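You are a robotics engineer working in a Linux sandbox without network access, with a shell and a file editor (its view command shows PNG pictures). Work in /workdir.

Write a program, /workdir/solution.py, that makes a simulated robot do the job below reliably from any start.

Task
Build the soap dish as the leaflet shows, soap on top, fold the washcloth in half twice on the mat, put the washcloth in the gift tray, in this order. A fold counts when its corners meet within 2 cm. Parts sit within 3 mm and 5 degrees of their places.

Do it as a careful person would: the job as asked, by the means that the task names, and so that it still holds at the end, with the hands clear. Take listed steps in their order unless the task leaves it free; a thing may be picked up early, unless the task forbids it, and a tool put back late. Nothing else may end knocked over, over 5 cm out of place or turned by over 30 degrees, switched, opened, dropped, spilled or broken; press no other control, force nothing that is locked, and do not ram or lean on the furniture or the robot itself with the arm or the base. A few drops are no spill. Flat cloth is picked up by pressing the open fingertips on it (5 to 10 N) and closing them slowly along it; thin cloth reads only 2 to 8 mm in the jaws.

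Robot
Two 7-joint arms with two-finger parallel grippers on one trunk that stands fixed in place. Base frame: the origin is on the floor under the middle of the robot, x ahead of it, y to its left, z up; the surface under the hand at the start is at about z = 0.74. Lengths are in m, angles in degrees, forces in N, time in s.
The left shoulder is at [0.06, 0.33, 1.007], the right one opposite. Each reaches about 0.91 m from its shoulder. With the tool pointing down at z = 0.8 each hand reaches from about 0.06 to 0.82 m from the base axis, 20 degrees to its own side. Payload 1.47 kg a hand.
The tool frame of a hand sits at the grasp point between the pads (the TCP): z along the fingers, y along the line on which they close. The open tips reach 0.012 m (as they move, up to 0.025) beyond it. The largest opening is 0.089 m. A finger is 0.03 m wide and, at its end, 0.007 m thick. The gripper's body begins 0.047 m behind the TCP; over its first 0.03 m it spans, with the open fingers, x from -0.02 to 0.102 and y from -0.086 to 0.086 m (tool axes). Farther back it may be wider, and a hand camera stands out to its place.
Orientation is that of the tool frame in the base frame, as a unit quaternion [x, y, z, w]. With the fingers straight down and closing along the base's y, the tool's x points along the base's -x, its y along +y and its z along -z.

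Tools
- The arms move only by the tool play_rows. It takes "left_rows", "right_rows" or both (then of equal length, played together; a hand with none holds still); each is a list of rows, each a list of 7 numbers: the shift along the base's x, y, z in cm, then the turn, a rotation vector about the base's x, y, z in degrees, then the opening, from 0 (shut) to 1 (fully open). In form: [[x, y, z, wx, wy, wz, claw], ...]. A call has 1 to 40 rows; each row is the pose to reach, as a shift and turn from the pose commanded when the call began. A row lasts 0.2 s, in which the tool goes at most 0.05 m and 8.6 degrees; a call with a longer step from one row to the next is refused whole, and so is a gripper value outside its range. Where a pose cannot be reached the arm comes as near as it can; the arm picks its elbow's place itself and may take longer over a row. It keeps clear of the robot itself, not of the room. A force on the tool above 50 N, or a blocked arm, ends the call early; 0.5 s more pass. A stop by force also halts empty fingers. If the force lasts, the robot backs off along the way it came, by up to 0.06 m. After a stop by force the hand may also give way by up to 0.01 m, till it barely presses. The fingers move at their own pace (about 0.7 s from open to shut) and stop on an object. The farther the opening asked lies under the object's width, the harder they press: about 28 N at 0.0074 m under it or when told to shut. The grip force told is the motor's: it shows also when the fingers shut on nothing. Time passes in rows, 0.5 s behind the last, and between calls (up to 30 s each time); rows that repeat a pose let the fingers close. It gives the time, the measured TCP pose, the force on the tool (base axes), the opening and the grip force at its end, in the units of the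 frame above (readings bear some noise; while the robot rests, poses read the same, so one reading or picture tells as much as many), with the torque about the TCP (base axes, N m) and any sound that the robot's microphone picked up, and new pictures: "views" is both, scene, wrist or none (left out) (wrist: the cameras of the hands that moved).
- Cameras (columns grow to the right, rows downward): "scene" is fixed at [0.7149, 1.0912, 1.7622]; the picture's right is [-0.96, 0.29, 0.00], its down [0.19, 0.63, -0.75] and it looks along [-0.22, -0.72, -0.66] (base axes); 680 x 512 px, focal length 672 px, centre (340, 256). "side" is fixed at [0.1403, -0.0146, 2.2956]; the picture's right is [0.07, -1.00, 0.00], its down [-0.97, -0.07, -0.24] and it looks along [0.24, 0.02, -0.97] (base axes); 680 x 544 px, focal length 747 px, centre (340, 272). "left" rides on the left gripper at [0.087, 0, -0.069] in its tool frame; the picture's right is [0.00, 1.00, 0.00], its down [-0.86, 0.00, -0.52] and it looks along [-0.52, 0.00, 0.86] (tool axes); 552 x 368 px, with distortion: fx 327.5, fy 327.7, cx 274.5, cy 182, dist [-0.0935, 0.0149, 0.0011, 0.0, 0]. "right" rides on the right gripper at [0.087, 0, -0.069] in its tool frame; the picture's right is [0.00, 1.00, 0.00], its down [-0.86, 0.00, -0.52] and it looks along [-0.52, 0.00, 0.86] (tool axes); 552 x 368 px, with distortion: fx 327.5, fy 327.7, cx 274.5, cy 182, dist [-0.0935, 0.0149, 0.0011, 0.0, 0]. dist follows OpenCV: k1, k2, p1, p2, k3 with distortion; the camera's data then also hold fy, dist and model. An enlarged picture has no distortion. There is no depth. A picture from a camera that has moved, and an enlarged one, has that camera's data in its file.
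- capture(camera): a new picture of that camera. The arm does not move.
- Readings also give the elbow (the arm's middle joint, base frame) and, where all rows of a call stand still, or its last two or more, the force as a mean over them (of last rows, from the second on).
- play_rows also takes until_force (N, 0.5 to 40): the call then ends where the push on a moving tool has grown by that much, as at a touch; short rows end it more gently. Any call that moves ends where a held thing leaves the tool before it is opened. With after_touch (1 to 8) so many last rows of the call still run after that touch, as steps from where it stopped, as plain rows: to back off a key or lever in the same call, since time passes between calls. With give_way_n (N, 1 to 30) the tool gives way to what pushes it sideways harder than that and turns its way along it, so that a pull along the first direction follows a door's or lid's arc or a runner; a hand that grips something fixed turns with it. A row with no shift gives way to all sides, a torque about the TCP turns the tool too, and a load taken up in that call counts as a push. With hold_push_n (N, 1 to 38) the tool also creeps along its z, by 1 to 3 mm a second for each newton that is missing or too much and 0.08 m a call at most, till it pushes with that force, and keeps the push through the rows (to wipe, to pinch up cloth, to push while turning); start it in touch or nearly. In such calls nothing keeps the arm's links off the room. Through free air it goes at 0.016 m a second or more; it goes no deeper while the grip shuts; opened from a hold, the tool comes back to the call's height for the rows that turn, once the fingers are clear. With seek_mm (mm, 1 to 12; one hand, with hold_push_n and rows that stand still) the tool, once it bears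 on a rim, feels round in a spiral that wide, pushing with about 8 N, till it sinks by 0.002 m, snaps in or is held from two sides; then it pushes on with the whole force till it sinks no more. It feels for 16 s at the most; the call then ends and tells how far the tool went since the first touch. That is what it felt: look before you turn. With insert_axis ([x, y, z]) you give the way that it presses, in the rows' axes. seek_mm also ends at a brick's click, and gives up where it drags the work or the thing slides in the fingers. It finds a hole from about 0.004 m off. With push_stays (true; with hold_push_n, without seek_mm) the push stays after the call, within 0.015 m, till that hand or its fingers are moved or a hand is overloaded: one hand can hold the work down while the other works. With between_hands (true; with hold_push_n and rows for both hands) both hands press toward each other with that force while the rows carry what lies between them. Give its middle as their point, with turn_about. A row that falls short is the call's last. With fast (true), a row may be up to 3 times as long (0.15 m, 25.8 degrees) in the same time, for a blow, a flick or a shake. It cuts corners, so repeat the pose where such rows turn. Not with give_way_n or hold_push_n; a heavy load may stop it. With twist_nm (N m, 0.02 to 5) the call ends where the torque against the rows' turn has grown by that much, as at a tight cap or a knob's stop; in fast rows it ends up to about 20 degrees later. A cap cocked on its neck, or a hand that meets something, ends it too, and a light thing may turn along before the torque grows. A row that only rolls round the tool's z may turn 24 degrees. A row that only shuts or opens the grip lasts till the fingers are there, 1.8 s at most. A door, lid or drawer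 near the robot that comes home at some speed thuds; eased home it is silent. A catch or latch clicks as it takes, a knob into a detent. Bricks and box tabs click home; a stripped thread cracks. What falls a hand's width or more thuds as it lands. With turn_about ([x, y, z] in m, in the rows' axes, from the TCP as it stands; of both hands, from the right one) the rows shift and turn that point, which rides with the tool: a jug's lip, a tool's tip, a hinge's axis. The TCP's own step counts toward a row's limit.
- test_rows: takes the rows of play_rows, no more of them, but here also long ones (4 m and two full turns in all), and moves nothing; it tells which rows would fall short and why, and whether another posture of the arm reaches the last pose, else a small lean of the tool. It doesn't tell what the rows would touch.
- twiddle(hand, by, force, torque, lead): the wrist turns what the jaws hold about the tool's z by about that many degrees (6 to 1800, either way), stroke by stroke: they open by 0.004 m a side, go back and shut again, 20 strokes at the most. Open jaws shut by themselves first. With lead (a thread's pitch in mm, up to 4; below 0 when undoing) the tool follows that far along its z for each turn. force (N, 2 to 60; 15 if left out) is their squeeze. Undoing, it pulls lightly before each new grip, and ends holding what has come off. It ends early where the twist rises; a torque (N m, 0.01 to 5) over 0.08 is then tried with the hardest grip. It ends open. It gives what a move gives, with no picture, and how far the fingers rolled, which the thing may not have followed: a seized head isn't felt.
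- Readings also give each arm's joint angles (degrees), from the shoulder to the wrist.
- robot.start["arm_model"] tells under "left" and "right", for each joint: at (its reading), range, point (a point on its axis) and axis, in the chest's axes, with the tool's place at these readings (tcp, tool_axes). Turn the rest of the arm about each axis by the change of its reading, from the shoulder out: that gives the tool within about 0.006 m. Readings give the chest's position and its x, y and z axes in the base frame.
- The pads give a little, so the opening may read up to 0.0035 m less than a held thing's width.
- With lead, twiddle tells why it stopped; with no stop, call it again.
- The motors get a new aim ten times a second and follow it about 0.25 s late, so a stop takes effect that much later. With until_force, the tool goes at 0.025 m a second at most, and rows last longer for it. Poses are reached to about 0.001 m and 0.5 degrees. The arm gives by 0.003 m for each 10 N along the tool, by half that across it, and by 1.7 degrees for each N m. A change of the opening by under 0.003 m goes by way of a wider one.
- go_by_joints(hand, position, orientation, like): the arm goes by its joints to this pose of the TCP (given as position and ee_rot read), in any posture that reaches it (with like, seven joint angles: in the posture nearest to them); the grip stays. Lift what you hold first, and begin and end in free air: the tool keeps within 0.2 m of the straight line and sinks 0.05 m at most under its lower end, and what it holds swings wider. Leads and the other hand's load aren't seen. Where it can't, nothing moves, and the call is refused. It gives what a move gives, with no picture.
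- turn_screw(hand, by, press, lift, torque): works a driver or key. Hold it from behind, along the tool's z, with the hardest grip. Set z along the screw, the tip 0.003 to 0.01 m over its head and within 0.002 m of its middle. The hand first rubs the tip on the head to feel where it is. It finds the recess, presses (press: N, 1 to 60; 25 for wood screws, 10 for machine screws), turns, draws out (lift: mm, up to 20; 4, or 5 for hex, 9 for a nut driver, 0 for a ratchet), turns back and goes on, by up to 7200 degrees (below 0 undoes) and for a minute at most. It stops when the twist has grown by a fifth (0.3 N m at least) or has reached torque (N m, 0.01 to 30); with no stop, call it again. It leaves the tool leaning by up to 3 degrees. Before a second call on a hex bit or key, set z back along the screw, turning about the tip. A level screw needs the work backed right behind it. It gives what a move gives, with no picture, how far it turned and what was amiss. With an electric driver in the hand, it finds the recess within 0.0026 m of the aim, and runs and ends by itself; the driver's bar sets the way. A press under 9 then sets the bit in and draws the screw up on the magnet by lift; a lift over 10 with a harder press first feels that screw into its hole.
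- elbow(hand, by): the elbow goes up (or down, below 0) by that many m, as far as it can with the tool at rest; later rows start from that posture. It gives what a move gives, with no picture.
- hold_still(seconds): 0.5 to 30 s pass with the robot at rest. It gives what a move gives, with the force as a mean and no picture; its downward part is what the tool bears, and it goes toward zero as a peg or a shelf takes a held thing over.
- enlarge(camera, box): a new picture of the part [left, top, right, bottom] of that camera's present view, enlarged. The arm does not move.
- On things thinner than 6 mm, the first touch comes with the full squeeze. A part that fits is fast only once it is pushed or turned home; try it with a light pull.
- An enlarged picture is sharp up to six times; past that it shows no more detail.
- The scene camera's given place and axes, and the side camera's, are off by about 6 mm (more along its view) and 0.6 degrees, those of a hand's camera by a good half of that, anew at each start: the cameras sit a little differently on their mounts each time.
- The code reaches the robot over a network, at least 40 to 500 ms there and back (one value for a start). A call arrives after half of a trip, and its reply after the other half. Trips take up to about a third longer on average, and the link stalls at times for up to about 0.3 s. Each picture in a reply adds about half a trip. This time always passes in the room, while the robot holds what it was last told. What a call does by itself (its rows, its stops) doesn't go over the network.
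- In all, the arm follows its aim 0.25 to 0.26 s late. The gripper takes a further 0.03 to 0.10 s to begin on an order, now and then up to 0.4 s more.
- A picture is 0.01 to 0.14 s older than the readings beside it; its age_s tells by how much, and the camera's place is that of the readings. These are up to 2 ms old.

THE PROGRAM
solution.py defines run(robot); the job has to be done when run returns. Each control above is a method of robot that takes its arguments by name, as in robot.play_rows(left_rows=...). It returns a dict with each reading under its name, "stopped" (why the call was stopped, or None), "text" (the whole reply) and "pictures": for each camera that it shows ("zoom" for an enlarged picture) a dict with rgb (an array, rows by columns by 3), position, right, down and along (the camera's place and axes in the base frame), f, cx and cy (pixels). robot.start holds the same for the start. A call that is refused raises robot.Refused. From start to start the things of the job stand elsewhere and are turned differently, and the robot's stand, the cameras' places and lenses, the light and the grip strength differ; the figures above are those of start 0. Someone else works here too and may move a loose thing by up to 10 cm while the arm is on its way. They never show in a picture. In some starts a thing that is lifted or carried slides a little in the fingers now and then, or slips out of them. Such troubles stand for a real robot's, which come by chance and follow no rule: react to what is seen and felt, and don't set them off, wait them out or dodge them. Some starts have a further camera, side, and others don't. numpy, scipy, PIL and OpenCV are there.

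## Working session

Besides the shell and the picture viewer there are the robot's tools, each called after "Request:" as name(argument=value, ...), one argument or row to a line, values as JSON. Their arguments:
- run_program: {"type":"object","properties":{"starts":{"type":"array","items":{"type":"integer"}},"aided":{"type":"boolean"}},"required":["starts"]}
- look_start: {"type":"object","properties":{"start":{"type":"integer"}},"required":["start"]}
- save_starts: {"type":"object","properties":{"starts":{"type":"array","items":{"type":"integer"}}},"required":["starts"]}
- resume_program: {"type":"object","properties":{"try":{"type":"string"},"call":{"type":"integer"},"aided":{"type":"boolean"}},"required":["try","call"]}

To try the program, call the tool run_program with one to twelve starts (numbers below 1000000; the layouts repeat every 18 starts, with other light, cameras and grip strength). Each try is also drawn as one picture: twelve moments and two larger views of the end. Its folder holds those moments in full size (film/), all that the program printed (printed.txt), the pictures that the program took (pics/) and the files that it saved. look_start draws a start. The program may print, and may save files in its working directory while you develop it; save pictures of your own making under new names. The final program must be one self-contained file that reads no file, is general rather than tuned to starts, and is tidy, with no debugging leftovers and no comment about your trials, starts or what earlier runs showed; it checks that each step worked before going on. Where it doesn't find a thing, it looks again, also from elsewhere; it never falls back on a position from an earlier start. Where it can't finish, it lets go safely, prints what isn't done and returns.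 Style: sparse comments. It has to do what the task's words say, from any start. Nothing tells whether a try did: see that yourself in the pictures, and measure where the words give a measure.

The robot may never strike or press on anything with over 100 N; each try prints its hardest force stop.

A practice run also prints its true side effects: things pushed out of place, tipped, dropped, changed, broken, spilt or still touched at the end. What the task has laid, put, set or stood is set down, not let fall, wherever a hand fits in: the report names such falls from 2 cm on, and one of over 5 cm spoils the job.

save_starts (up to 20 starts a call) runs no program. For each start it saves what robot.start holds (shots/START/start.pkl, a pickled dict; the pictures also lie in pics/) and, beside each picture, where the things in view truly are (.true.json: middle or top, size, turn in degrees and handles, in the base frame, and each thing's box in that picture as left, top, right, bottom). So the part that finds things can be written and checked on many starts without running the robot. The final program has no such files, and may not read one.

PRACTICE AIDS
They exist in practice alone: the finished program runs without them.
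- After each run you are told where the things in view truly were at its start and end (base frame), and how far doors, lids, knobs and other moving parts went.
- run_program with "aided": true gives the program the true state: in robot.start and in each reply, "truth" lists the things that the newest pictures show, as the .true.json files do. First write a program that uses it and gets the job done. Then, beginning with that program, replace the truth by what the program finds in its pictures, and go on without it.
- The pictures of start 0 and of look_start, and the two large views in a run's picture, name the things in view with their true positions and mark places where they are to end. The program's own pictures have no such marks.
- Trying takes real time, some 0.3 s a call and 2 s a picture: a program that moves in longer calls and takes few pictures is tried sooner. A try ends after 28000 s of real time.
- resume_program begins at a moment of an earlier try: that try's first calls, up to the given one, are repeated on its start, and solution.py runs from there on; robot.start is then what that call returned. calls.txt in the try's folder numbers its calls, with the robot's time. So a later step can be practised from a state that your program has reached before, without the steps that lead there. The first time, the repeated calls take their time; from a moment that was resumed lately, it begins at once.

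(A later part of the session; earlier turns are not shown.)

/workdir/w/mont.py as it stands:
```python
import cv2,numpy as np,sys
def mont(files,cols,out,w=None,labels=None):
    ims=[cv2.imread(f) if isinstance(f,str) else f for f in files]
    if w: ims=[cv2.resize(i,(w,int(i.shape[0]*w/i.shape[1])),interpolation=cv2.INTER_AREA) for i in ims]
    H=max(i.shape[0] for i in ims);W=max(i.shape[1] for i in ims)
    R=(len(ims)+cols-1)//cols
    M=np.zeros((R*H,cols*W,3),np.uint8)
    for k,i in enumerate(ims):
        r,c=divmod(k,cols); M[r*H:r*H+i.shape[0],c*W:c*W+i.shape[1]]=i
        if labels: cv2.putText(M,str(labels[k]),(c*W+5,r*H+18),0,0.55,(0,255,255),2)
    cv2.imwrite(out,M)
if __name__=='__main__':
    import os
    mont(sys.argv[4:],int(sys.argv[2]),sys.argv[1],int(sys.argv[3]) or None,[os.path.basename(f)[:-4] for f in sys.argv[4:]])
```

View /workdir/w/a.png

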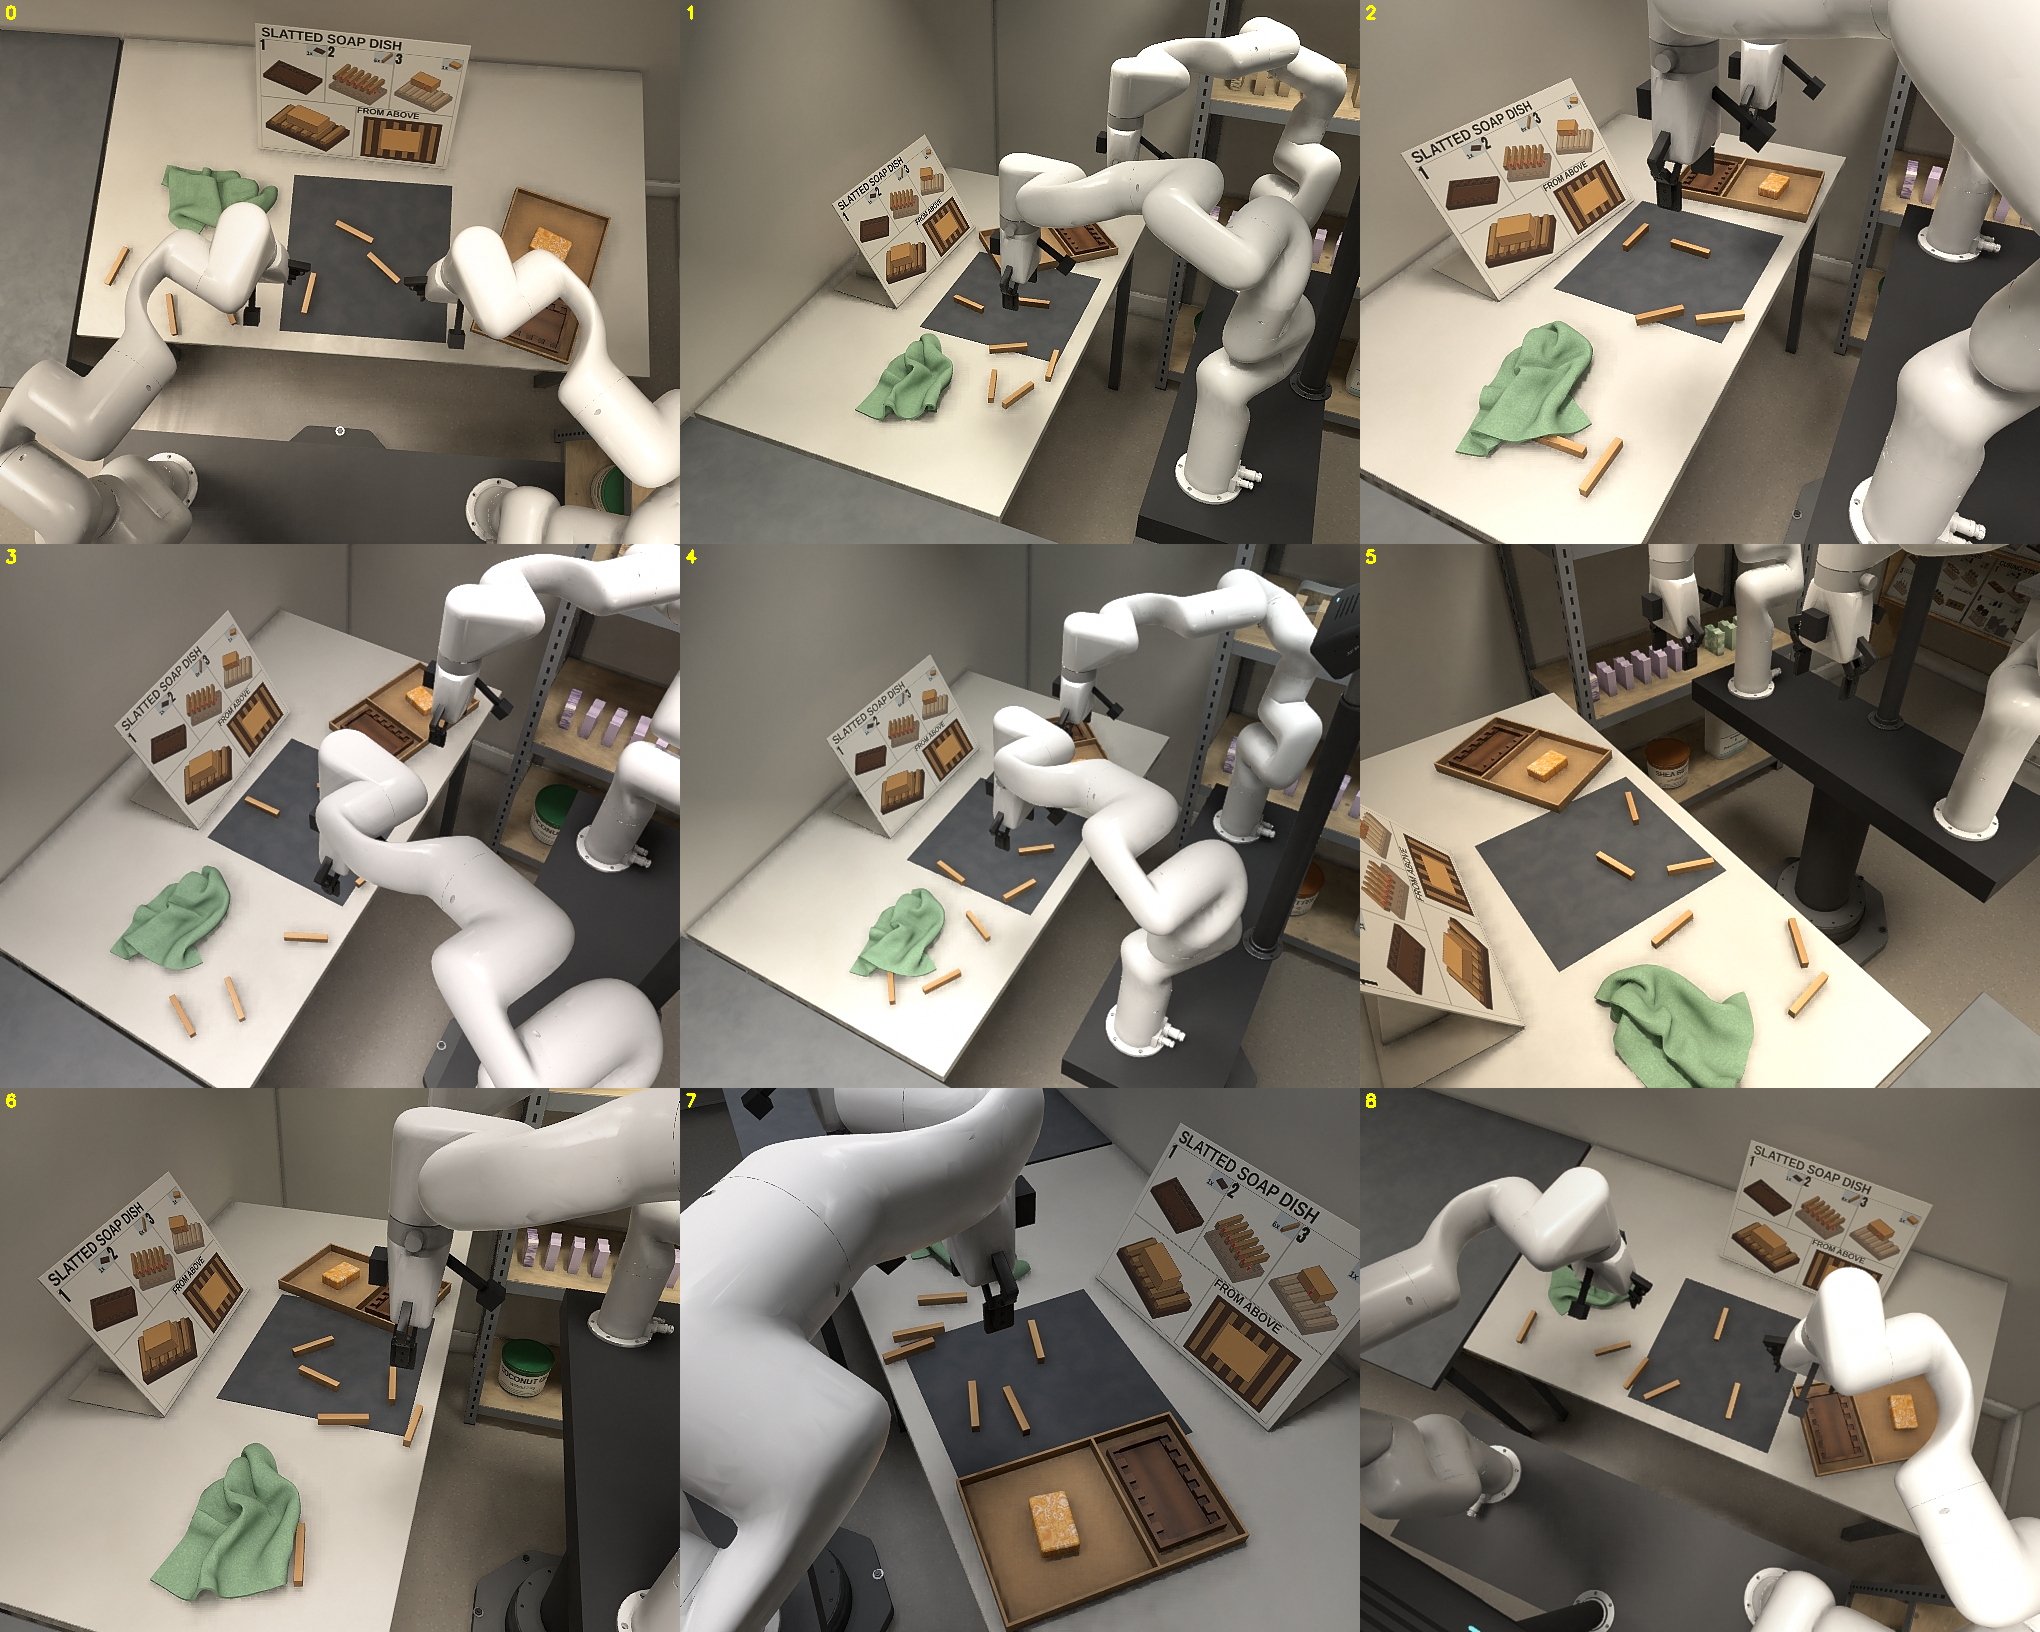

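View /workdir/w/b.png

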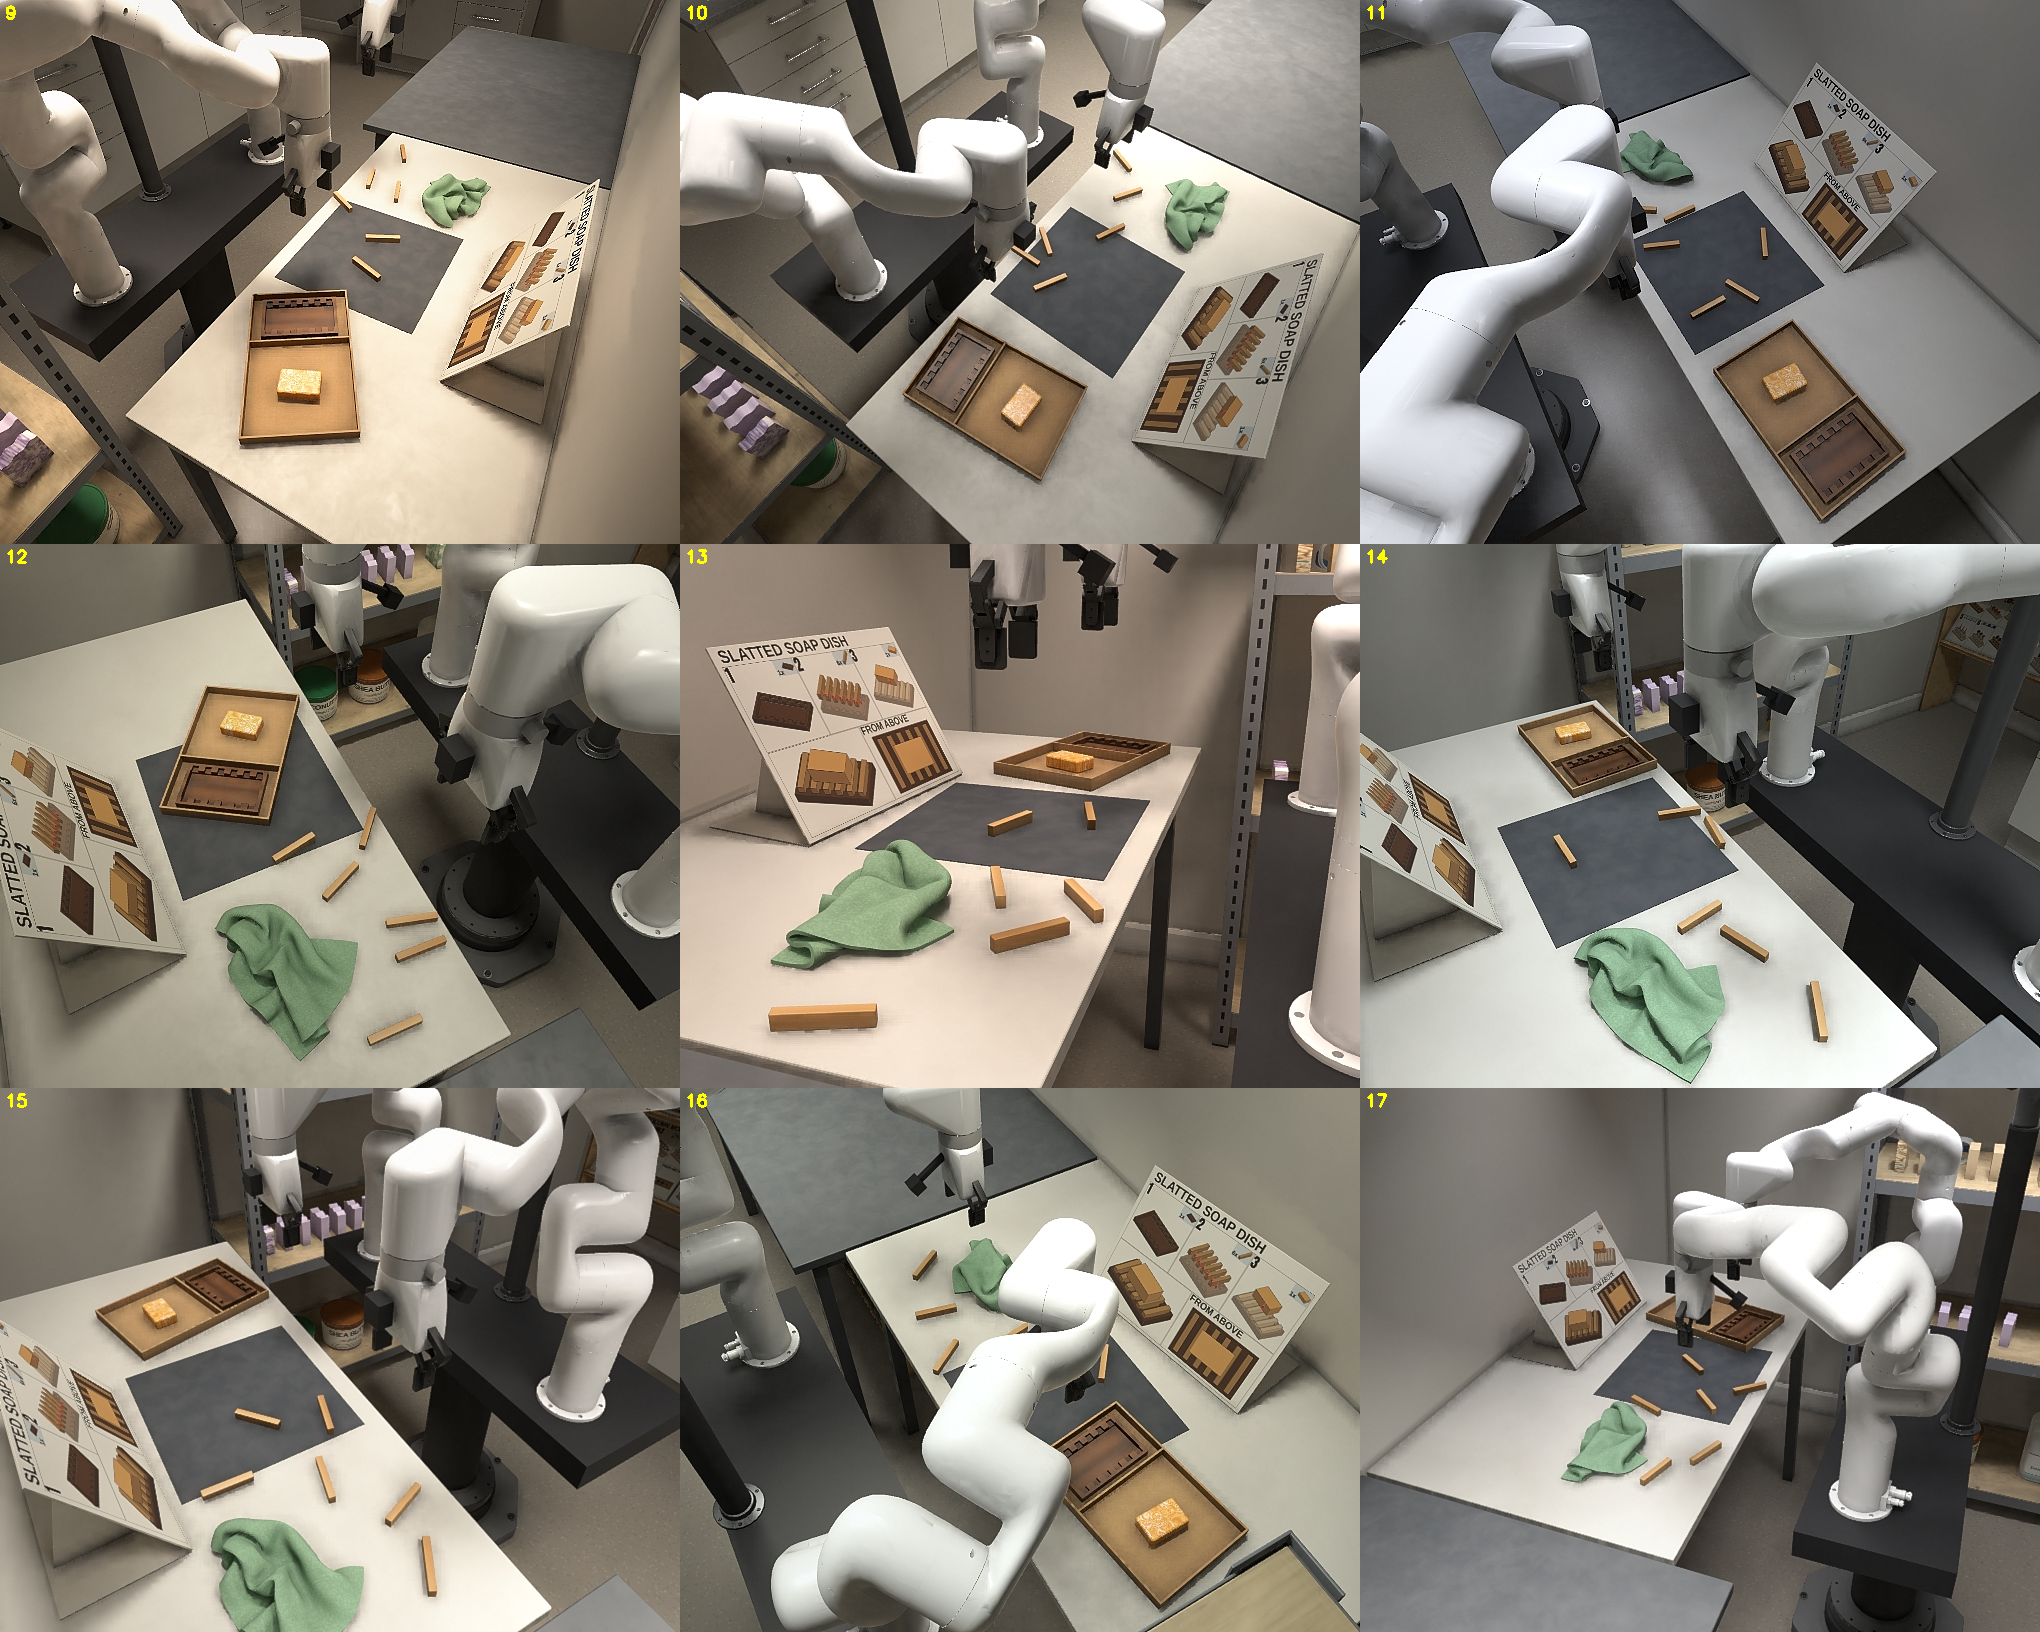

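```bash
cd /workdir; cat > solution.py <<'E'
import numpy as np, cv2, time, pickle
def run(robot):
    print([a for a in dir(robot) if not a.startswith('_')])
    print(robot.start.keys())
    t=time.time()
    r=robot.enlarge(camera='side',box=[250,15,475,175]); print(r['text'], time.time()-t, {k:(v if k!='rgb' else v.shape) for k,v in r['pictures']['zoom'].items()})
    r=robot.enlarge(camera='side',box=[350,100,455,172])
    r=robot.enlarge(camera='side',box=[322,45,395,110])
    r=robot.enlarge(camera='right',box=[0,10,210,170]); print(r['text'], time.time()-t, {k:(v if k!='rgb' else v.shape) for k,v in r['pictures']['zoom'].items()})
    r=robot.enlarge(camera='left',box=[280,170,470,300])
    rows=[[ (i+1)/10*6, -(i+1)/10*20, -(i+1)/10*18,0,0,0,1] for i in range(10)]
    print(robot.test_rows(right_rows=rows))
    t=time.time()
    r=robot.play_rows(right_rows=rows,views='wrist'); print(r['text'], time.time()-t, r.keys())
    r=robot.enlarge(camera='right',box=[150,0,450,200])
    print(robot.test_rows(right_rows=[[60,0,0,0,0,0,1]]))
    print(robot.test_rows(right_rows=[[0,0,0,0,0,170,1]]))
    print(robot.test_rows(right_rows=[[0,0,0,0,0,-170,1]]))
    print(robot.test_rows(left_rows=[[0,0,0,0,0,170,1]]))
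    print(robot.test_rows(left_rows=[[0,0,0,0,0,-170,1]]))
    r=robot.play_rows(right_rows=[[0,0,0,0,0,0,0]]*2,views='wrist'); print(r['text'], time.time()-t)
E
```

```text
(no output)
```

Request:
run_program(
  starts=[0],
  aided=true,
)

```text
start 0: the program ran to its end; ended at 5 s after 14 calls; force stops 0; side effects: none; picture: runs/002_start0/film.png
truly, at the start (base frame, m): slat middle [0.403, 0.363, 0.748], turned 105.0 degrees; slat middle [0.499, 0.493, 0.748], turned -110.0 degrees; slat middle [0.47, 0.079, 0.75], turned -99.0 degrees; slat middle [0.611, -0.007, 0.75], turned 156.0 degrees; slat middle [0.536, -0.074, 0.75], turned 140.0 degrees; slat middle [0.431, 0.251, 0.748], turned -61.0 degrees; orange soap middle [0.611, -0.426, 0.757], turned 67.0 degrees; washcloth middle [0.668, 0.293, 0.759], its own corners [[0.671, 0.287, 0.743], [0.7, 0.17, 0.743], [0.569, 0.339, 0.743], [0.737, 0.418, 0.744]], 34% lying open; mat top [0.562, -0.04, 0.742], turned 90.0 degrees; gift tray inside top [0.611, -0.426, 0.744], turned -105.0 degrees; soap dish middle [0.452, -0.382, 0.752], turned 75.0 degrees; gift tray middle [0.549, -0.409, 0.752], turned 75.0 degrees
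truly, at the end (base frame, m): slat middle [0.403, 0.363, 0.748], turned 105.0 degrees; slat middle [0.499, 0.493, 0.748], turned -110.0 degrees; slat middle [0.47, 0.079, 0.75], turned -99.0 degrees; slat middle [0.611, -0.007, 0.75], turned 156.0 degrees; slat middle [0.536, -0.074, 0.75], turned 140.0 degrees; slat middle [0.431, 0.251, 0.748], turned -61.0 degrees; orange soap middle [0.611, -0.426, 0.757], turned 67.0 degrees; washcloth middle [0.668, 0.293, 0.759], its own corners [[0.671, 0.287, 0.743], [0.7, 0.17, 0.743], [0.569, 0.339, 0.743], [0.737, 0.418, 0.744]], 34% lying open; mat top [0.562, -0.04, 0.742], turned 90.0 degrees; gift tray inside top [0.611, -0.426, 0.744], turned -105.0 degrees; soap dish middle [0.452, -0.382, 0.752], turned 75.0 degrees; gift tray middle [0.549, -0.409, 0.752], turned 75.0 degrees
tilt': 0, 'foot_top_z': [0.74, 0.757]}, {'name': 'slat', 'centre': [0.499, 0.493, 0.748], 'size': [0.012, 0.088, 0.017], 'yaw': -110.0, 'tilt': 0, 'foot_top_z': [0.74, 0.757]}, {'name': 'slat', 'centre': [0.47, 0.079, 0.75], 'size': [0.012, 0.088, 0.017], 'yaw': -99.0, 'tilt': 0, 'foot_top_z': [0.742, 0.759]}, {'name': 'slat', 'centre': [0.611, -0.007, 0.75], 'size': [0.012, 0.088, 0.017], 'yaw': 156.0, 'tilt': 0, 'foot_top_z': [0.742, 0.759]}, {'name': 'slat', 'centre': [0.536, -0.074, 0.75], 'size': [0.012, 0.088, 0.017], 'yaw': 140.0, 'tilt': 0, 'foot_top_z': [0.742, 0.759]}, {'name': 'slat', 'centre': [0.431, 0.251, 0.748], 'size': [0.012, 0.088, 0.017], 'yaw': -61.0, 'tilt': 0, 'foot_top_z': [0.74, 0.757]}, {'name': 'orange soap', 'centre': [0.611, -0.426, 0.757], 'size': [0.08, 0.052, 0.026], 'yaw': 67.0, 'tilt': 0, 'foot_top_z': [0.744, 0.77]}, {'name': 'washcloth', 'centre': [0.668, 0.293, 0.759], 'corners': [[0.609, 0.21, 0.746], [0.7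, 0.17, 0.743], [0.737, 0.418, 0.744], [0.603, 0.388, 0.743]], 'top_z': 0.791, 'own_corners': [[0.671, 0.287, 0.743], [0.7, 0.17, 0.743], [0.569, 0.339, 0.743], [0.737, 0.418, 0.744]], 'lies_open': 0.34}, {'name': 'mat', 'top': [0.562, -0.04, 0.742], 'size': [0.35, 0.35], 'yaw': 90.0}, {'name': 'gift tray inside', 'top': [0.611, -0.426, 0.744], 'size': [0.2, 0.196], 'yaw': -105.0}, {'name': 'soap dish', 'centre': [0.452, -0.382, 0.752], 'size': [0.16, 0.1, 0.016], 'yaw': 75.0, 'tilt': 0, 'foot_top_z': [0.744, 0.76]}, {'name': 'gift tray', 'centre': [0.549, -0.409, 0.752], 'size': [0.21, 0.334, 0.024], 'yaw': 75.0, 'tilt': 0, 'foot_top_z': [0.74, 0.764]}], 'pictures': {}}
time_s: 5.2
left_position: [0.4393, 0.1461, 1.0294]
left_ee_rot: [0.0, 1.0, 0.0, 0.0]
left_force: [0.0, 0.4, 0.1]
left_mean force: [-0.25, 0.05, 0.16]
left_ft_torque: [-0.01, 0.01, 0.0]
left_grip_width: 0.0888
left_gripper_force: 0.0
left_joint angles: [40.2, -11.3, -13.0, 118.4, -2.7, 72.7, -151.8]
left_elbow: [0.0614, 0.3454, 1.3]
right_position: [0.4848, -0.3805, 0.8604]
right_ee_rot: [0.0, 1.0, 0.0, 0.0]
right_force: [-0.1, -0.4, -1.0]
right_mean force: [0.21, -0.1, 0.1]
right_ft_torque: [-0.05, -0.01, 0.02]
right_grip_width: 0.0
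right_gripper_force: 23.2
right_joint angles: [87.5, -25.6, -91.6, 133.1, -33.6, 51.4, -161.7]
right_elbow: [0.1035, -0.4583, 1.2706]
right joints allow a turn about the tool's z of: [360.0, -30.0]
chest position: [-0.0001, -0.0002, 1.0071]
chest axes: [[1.0, 0.0, 0.0], [0.0, 1.0, 0.0], [0.0, 0.0, 1.0]] 9.868297100067139
```

```bash
cd /workdir; ls runs/002_start0 runs/002_start0/*/; cat runs/002_start0/calls.txt | cut -c1-200; cut -c1-900 runs/002_start0/printed.txt | grep -v -E '^(left|right)_|^chest'
```

```text
runs/002_start0:
calls.txt
film
film.png
pics
printed.txt
solution.py

runs/002_start0/film/:
00_0s.png
01_0s.png
02_0s.png
03_5s.png
04_5s.png
05_5s.png
06_5s.png
07_5s.png
08_5s.png
09_5s.png
10_5s.png
11_5s.png

runs/002_start0/pics/:
000_left.json
000_left.png
000_right.json
000_right.png
000_scene.json
000_scene.png
000_side.json
000_side.png
001_zoom.json
001_zoom.png
002_zoom.json
002_zoom.png
003_zoom.json
003_zoom.png
004_zoom.json
004_zoom.png
005_zoom.json
005_zoom.png
007_right.json
007_right.png
008_zoom.json
008_zoom.png
014_right.json
014_right.png
1 0.1 s enlarge
2 0.2 s enlarge
3 0.3 s enlarge
4 0.4 s enlarge
5 0.5 s enlarge
6 0.6 s test_rows
7 3.2 s play_rows
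8 3.3 s enlarge
9 3.4 s test_rows
10 3.4 s test_rows
11 3.5 s test_rows
12 3.6 s test_rows
13 3.6 s test_rows
14 5.2 s play_rows
['Refused', 'start']
dict_keys(['stopped', 'text', 'time_s', 'left_position', 'left_ee_rot', 'left_force', 'left_ft_torque', 'left_grip_width', 'left_gripper_force', 'left_joint angles', 'left_elbow', 'right_position', 'right_ee_rot', 'right_force', 'right_ft_torque', 'right_grip_width', 'right_gripper_force', 'right_joint angles', 'right_elbow', 'chest position', 'chest axes', 'truth', 'pictures', 'arm_model'])
3.02 times; it has an f, cx and cy of its own 1.249321699142456 {'position': array([ 0.1403, -0.0146,  2.2956]), 'right': array([ 0.0737, -0.9973,  0.    ]), 'down': array([-0.9681, -0.0716, -0.2403]), 'along': array([ 0.2396,  0.0177, -0.9707]), 'f': 2258.5, 'cx': 272.0, 'cy': 806.9, 'age_s': 0.038, 'rgb': (544, 680, 3)}
2.10 times; it has an f, cx and cy of its own 4.061720371246338 {'position': array([ 0.3388, -0.1824,  1.1077]), 'right': array([-1.e-03,  1.e+00,  7.e-04]), 'down': array([8.554e-01, 5.000e-04, 5.180e-01]), 'along': array([ 0.518 ,  0.001 , -0.8554]), 'f': 686.5, 'cx': 646.3, 'cy': 397.4, 'age_s': 0.034, 'rgb': (372, 552, 3)}
{'stopped': None, 'text': 'every row is in reach', 'every row is in reach': '', 'truth': [{'name': 'slat', 'centre': [0.403, 0.363, 0.748], 'size': [0.012, 0.088, 0.017], 'yaw': 105.0, 'tilt': 0, 'foot_top_z': [0.74, 0.757]}, {'name': 'slat', 'centre': [0.499, 0.493, 0.748], 'size': [0.012, 0.088, 0.017], 'yaw': -110.0, 'tilt': 0, 'foot_top_z': [0.74, 0.757]}, {'name': 'slat', 'centre': [0.47, 0.079, 0.75], 'size': [0.012, 0.088, 0.017], 'yaw': -99.0, 'tilt': 0, 'foot_top_z': [0.742, 0.759]}, {'name': 'slat', 'centre': [0.611, -0.007, 0.75], 'size': [0.012, 0.088, 0.017], 'yaw': 156.0, 'tilt': 0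, 'foot_top_z': [0.742, 0.759]}, {'name': 'slat', 'centre': [0.536, -0.074, 0.75], 'size': [0.012, 0.088, 0.017], 'yaw': 140.0, 'tilt': 0, 'foot_top_z': [0.742, 0.759]}, {'name': 'slat', 'centre': [0.431, 0.251, 0.748], 'size': [0.012, 0.088, 0.017], 'yaw': -61.0, 'tilt': 0, 'foot_top_z': [0.74, 0
time_s: 3.2
right joints allow a turn about the tool's z of: [360.0, -30.0]
{'stopped': None, 'text': 'right hand would fall short: row 1 (row 1: joint 7 at its end (1 is at the shoulder); short by 0.311 m and 0.0 degrees; no clear posture reaches the last pose from here)', 'right hand would fall short': 'row 1 (row 1: joint 7 at its end (1 is at the shoulder); short by 0.311 m and 0.0 degrees; no clear posture reaches the last pose from here)', 'truth': [{'name': 'slat', 'centre': [0.403, 0.363, 0.748], 'size': [0.012, 0.088, 0.017], 'yaw': 105.0, 'tilt': 0, 'foot_top_z': [0.74, 0.757]}, {'name': 'slat', 'centre': [0.499, 0.493, 0.748], 'size': [0.012, 0.088, 0.017], 'yaw': -110.0, 'tilt': 0, 'foot_top_z': [0.74, 0.757]}, {'name': 'slat', 'centre': [0.47, 0.079, 0.75], 'size': [0.012, 0.088, 0.017], 'yaw': -99.0, 'tilt': 0, 'foot_top_z': [0.742, 0.759]}, {'name': 'slat', 'centre': [0.611, -0.007, 0.75], 'size': [0.012, 0.088, 0.017], 'yaw': 156.0, 'tilt': 0, 'f
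{'stopped': None, 'text': 'right hand would fall short: row 1 (row 1: joint 7 at its end (1 is at the shoulder); short by 0.001 m and 129.0 degrees; another posture of the arm reaches the last pose)', 'right hand would fall short': 'row 1 (row 1: joint 7 at its end (1 is at the shoulder); short by 0.001 m and 129.0 degrees; another posture of the arm reaches the last pose)', 'truth': [{'name': 'slat', 'centre': [0.403, 0.363, 0.748], 'size': [0.012, 0.088, 0.017], 'yaw': 105.0, 'tilt': 0, 'foot_top_z': [0.74, 0.757]}, {'name': 'slat', 'centre': [0.499, 0.493, 0.748], 'size': [0.012, 0.088, 0.017], 'yaw': -110.0, 'tilt': 0, 'foot_top_z': [0.74, 0.757]}, {'name': 'slat', 'centre': [0.47, 0.079, 0.75], 'size': [0.012, 0.088, 0.017], 'yaw': -99.0, 'tilt': 0, 'foot_top_z': [0.742, 0.759]}, {'name': 'slat', 'centre': [0.611, -0.007, 0.75], 'size': [0.012, 0.088, 0.017], 'yaw': 156.0, 'tilt': 0
{'stopped': None, 'text': 'every row is in reach', 'every row is in reach': '', 'truth': [{'name': 'slat', 'centre': [0.403, 0.363, 0.748], 'size': [0.012, 0.088, 0.017], 'yaw': 105.0, 'tilt': 0, 'foot_top_z': [0.74, 0.757]}, {'name': 'slat', 'centre': [0.499, 0.493, 0.748], 'size': [0.012, 0.088, 0.017], 'yaw': -110.0, 'tilt': 0, 'foot_top_z': [0.74, 0.757]}, {'name': 'slat', 'centre': [0.47, 0.079, 0.75], 'size': [0.012, 0.088, 0.017], 'yaw': -99.0, 'tilt': 0, 'foot_top_z': [0.742, 0.759]}, {'name': 'slat', 'centre': [0.611, -0.007, 0.75], 'size': [0.012, 0.088, 0.017], 'yaw': 156.0, 'tilt': 0, 'foot_top_z': [0.742, 0.759]}, {'name': 'slat', 'centre': [0.536, -0.074, 0.75], 'size': [0.012, 0.088, 0.017], 'yaw': 140.0, 'tilt': 0, 'foot_top_z': [0.742, 0.759]}, {'name': 'slat', 'centre': [0.431, 0.251, 0.748], 'size': [0.012, 0.088, 0.017], 'yaw': -61.0, 'tilt': 0, 'foot_top_z': [0.74, 0
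{'stopped': None, 'text': 'every row is in reach', 'every row is in reach': '', 'truth': [{'name': 'slat', 'centre': [0.403, 0.363, 0.748], 'size': [0.012, 0.088, 0.017], 'yaw': 105.0, 'tilt': 0, 'foot_top_z': [0.74, 0.757]}, {'name': 'slat', 'centre': [0.499, 0.493, 0.748], 'size': [0.012, 0.088, 0.017], 'yaw': -110.0, 'tilt': 0, 'foot_top_z': [0.74, 0.757]}, {'name': 'slat', 'centre': [0.47, 0.079, 0.75], 'size': [0.012, 0.088, 0.017], 'yaw': -99.0, 'tilt': 0, 'foot_top_z': [0.742, 0.759]}, {'name': 'slat', 'centre': [0.611, -0.007, 0.75], 'size': [0.012, 0.088, 0.017], 'yaw': 156.0, 'tilt': 0, 'foot_top_z': [0.742, 0.759]}, {'name': 'slat', 'centre': [0.536, -0.074, 0.75], 'size': [0.012, 0.088, 0.017], 'yaw': 140.0, 'tilt': 0, 'foot_top_z': [0.742, 0.759]}, {'name': 'slat', 'centre': [0.431, 0.251, 0.748], 'size': [0.012, 0.088, 0.017], 'yaw': -61.0, 'tilt': 0, 'foot_top_z': [0.74, 0
{'stopped': None, 'text': 'left hand would fall short: row 1 (row 1: joint 7 at its end (1 is at the shoulder); short by 0.002 m and 86.0 degrees; another posture of the arm reaches the last pose)', 'left hand would fall short': 'row 1 (row 1: joint 7 at its end (1 is at the shoulder); short by 0.002 m and 86.0 degrees; another posture of the arm reaches the last pose)', 'truth': [{'name': 'slat', 'centre': [0.403, 0.363, 0.748], 'size': [0.012, 0.088, 0.017], 'yaw': 105.0, 'tilt': 0, 'foot_top_z': [0.74, 0.757]}, {'name': 'slat', 'centre': [0.499, 0.493, 0.748], 'size': [0.012, 0.088, 0.017], 'yaw': -110.0, 'tilt': 0, 'foot_top_z': [0.74, 0.757]}, {'name': 'slat', 'centre': [0.47, 0.079, 0.75], 'size': [0.012, 0.088, 0.017], 'yaw': -99.0, 'tilt': 0, 'foot_top_z': [0.742, 0.759]}, {'name': 'slat', 'centre': [0.611, -0.007, 0.75], 'size': [0.012, 0.088, 0.017], 'yaw': 156.0, 'tilt': 0, 'f
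time_s: 5.2
right joints allow a turn about the tool's z of: [360.0, -30.0]
```

```bash
cd /workdir; P=runs/002_start0/pics; python3 w/mont.py w/a.png 3 0 $P/001_zoom.png $P/002_zoom.png $P/003_zoom.png $P/004_zoom.png $P/005_zoom.png $P/007_right.png $P/008_zoom.png $P/014_right.png
```

```text
(no output)
```

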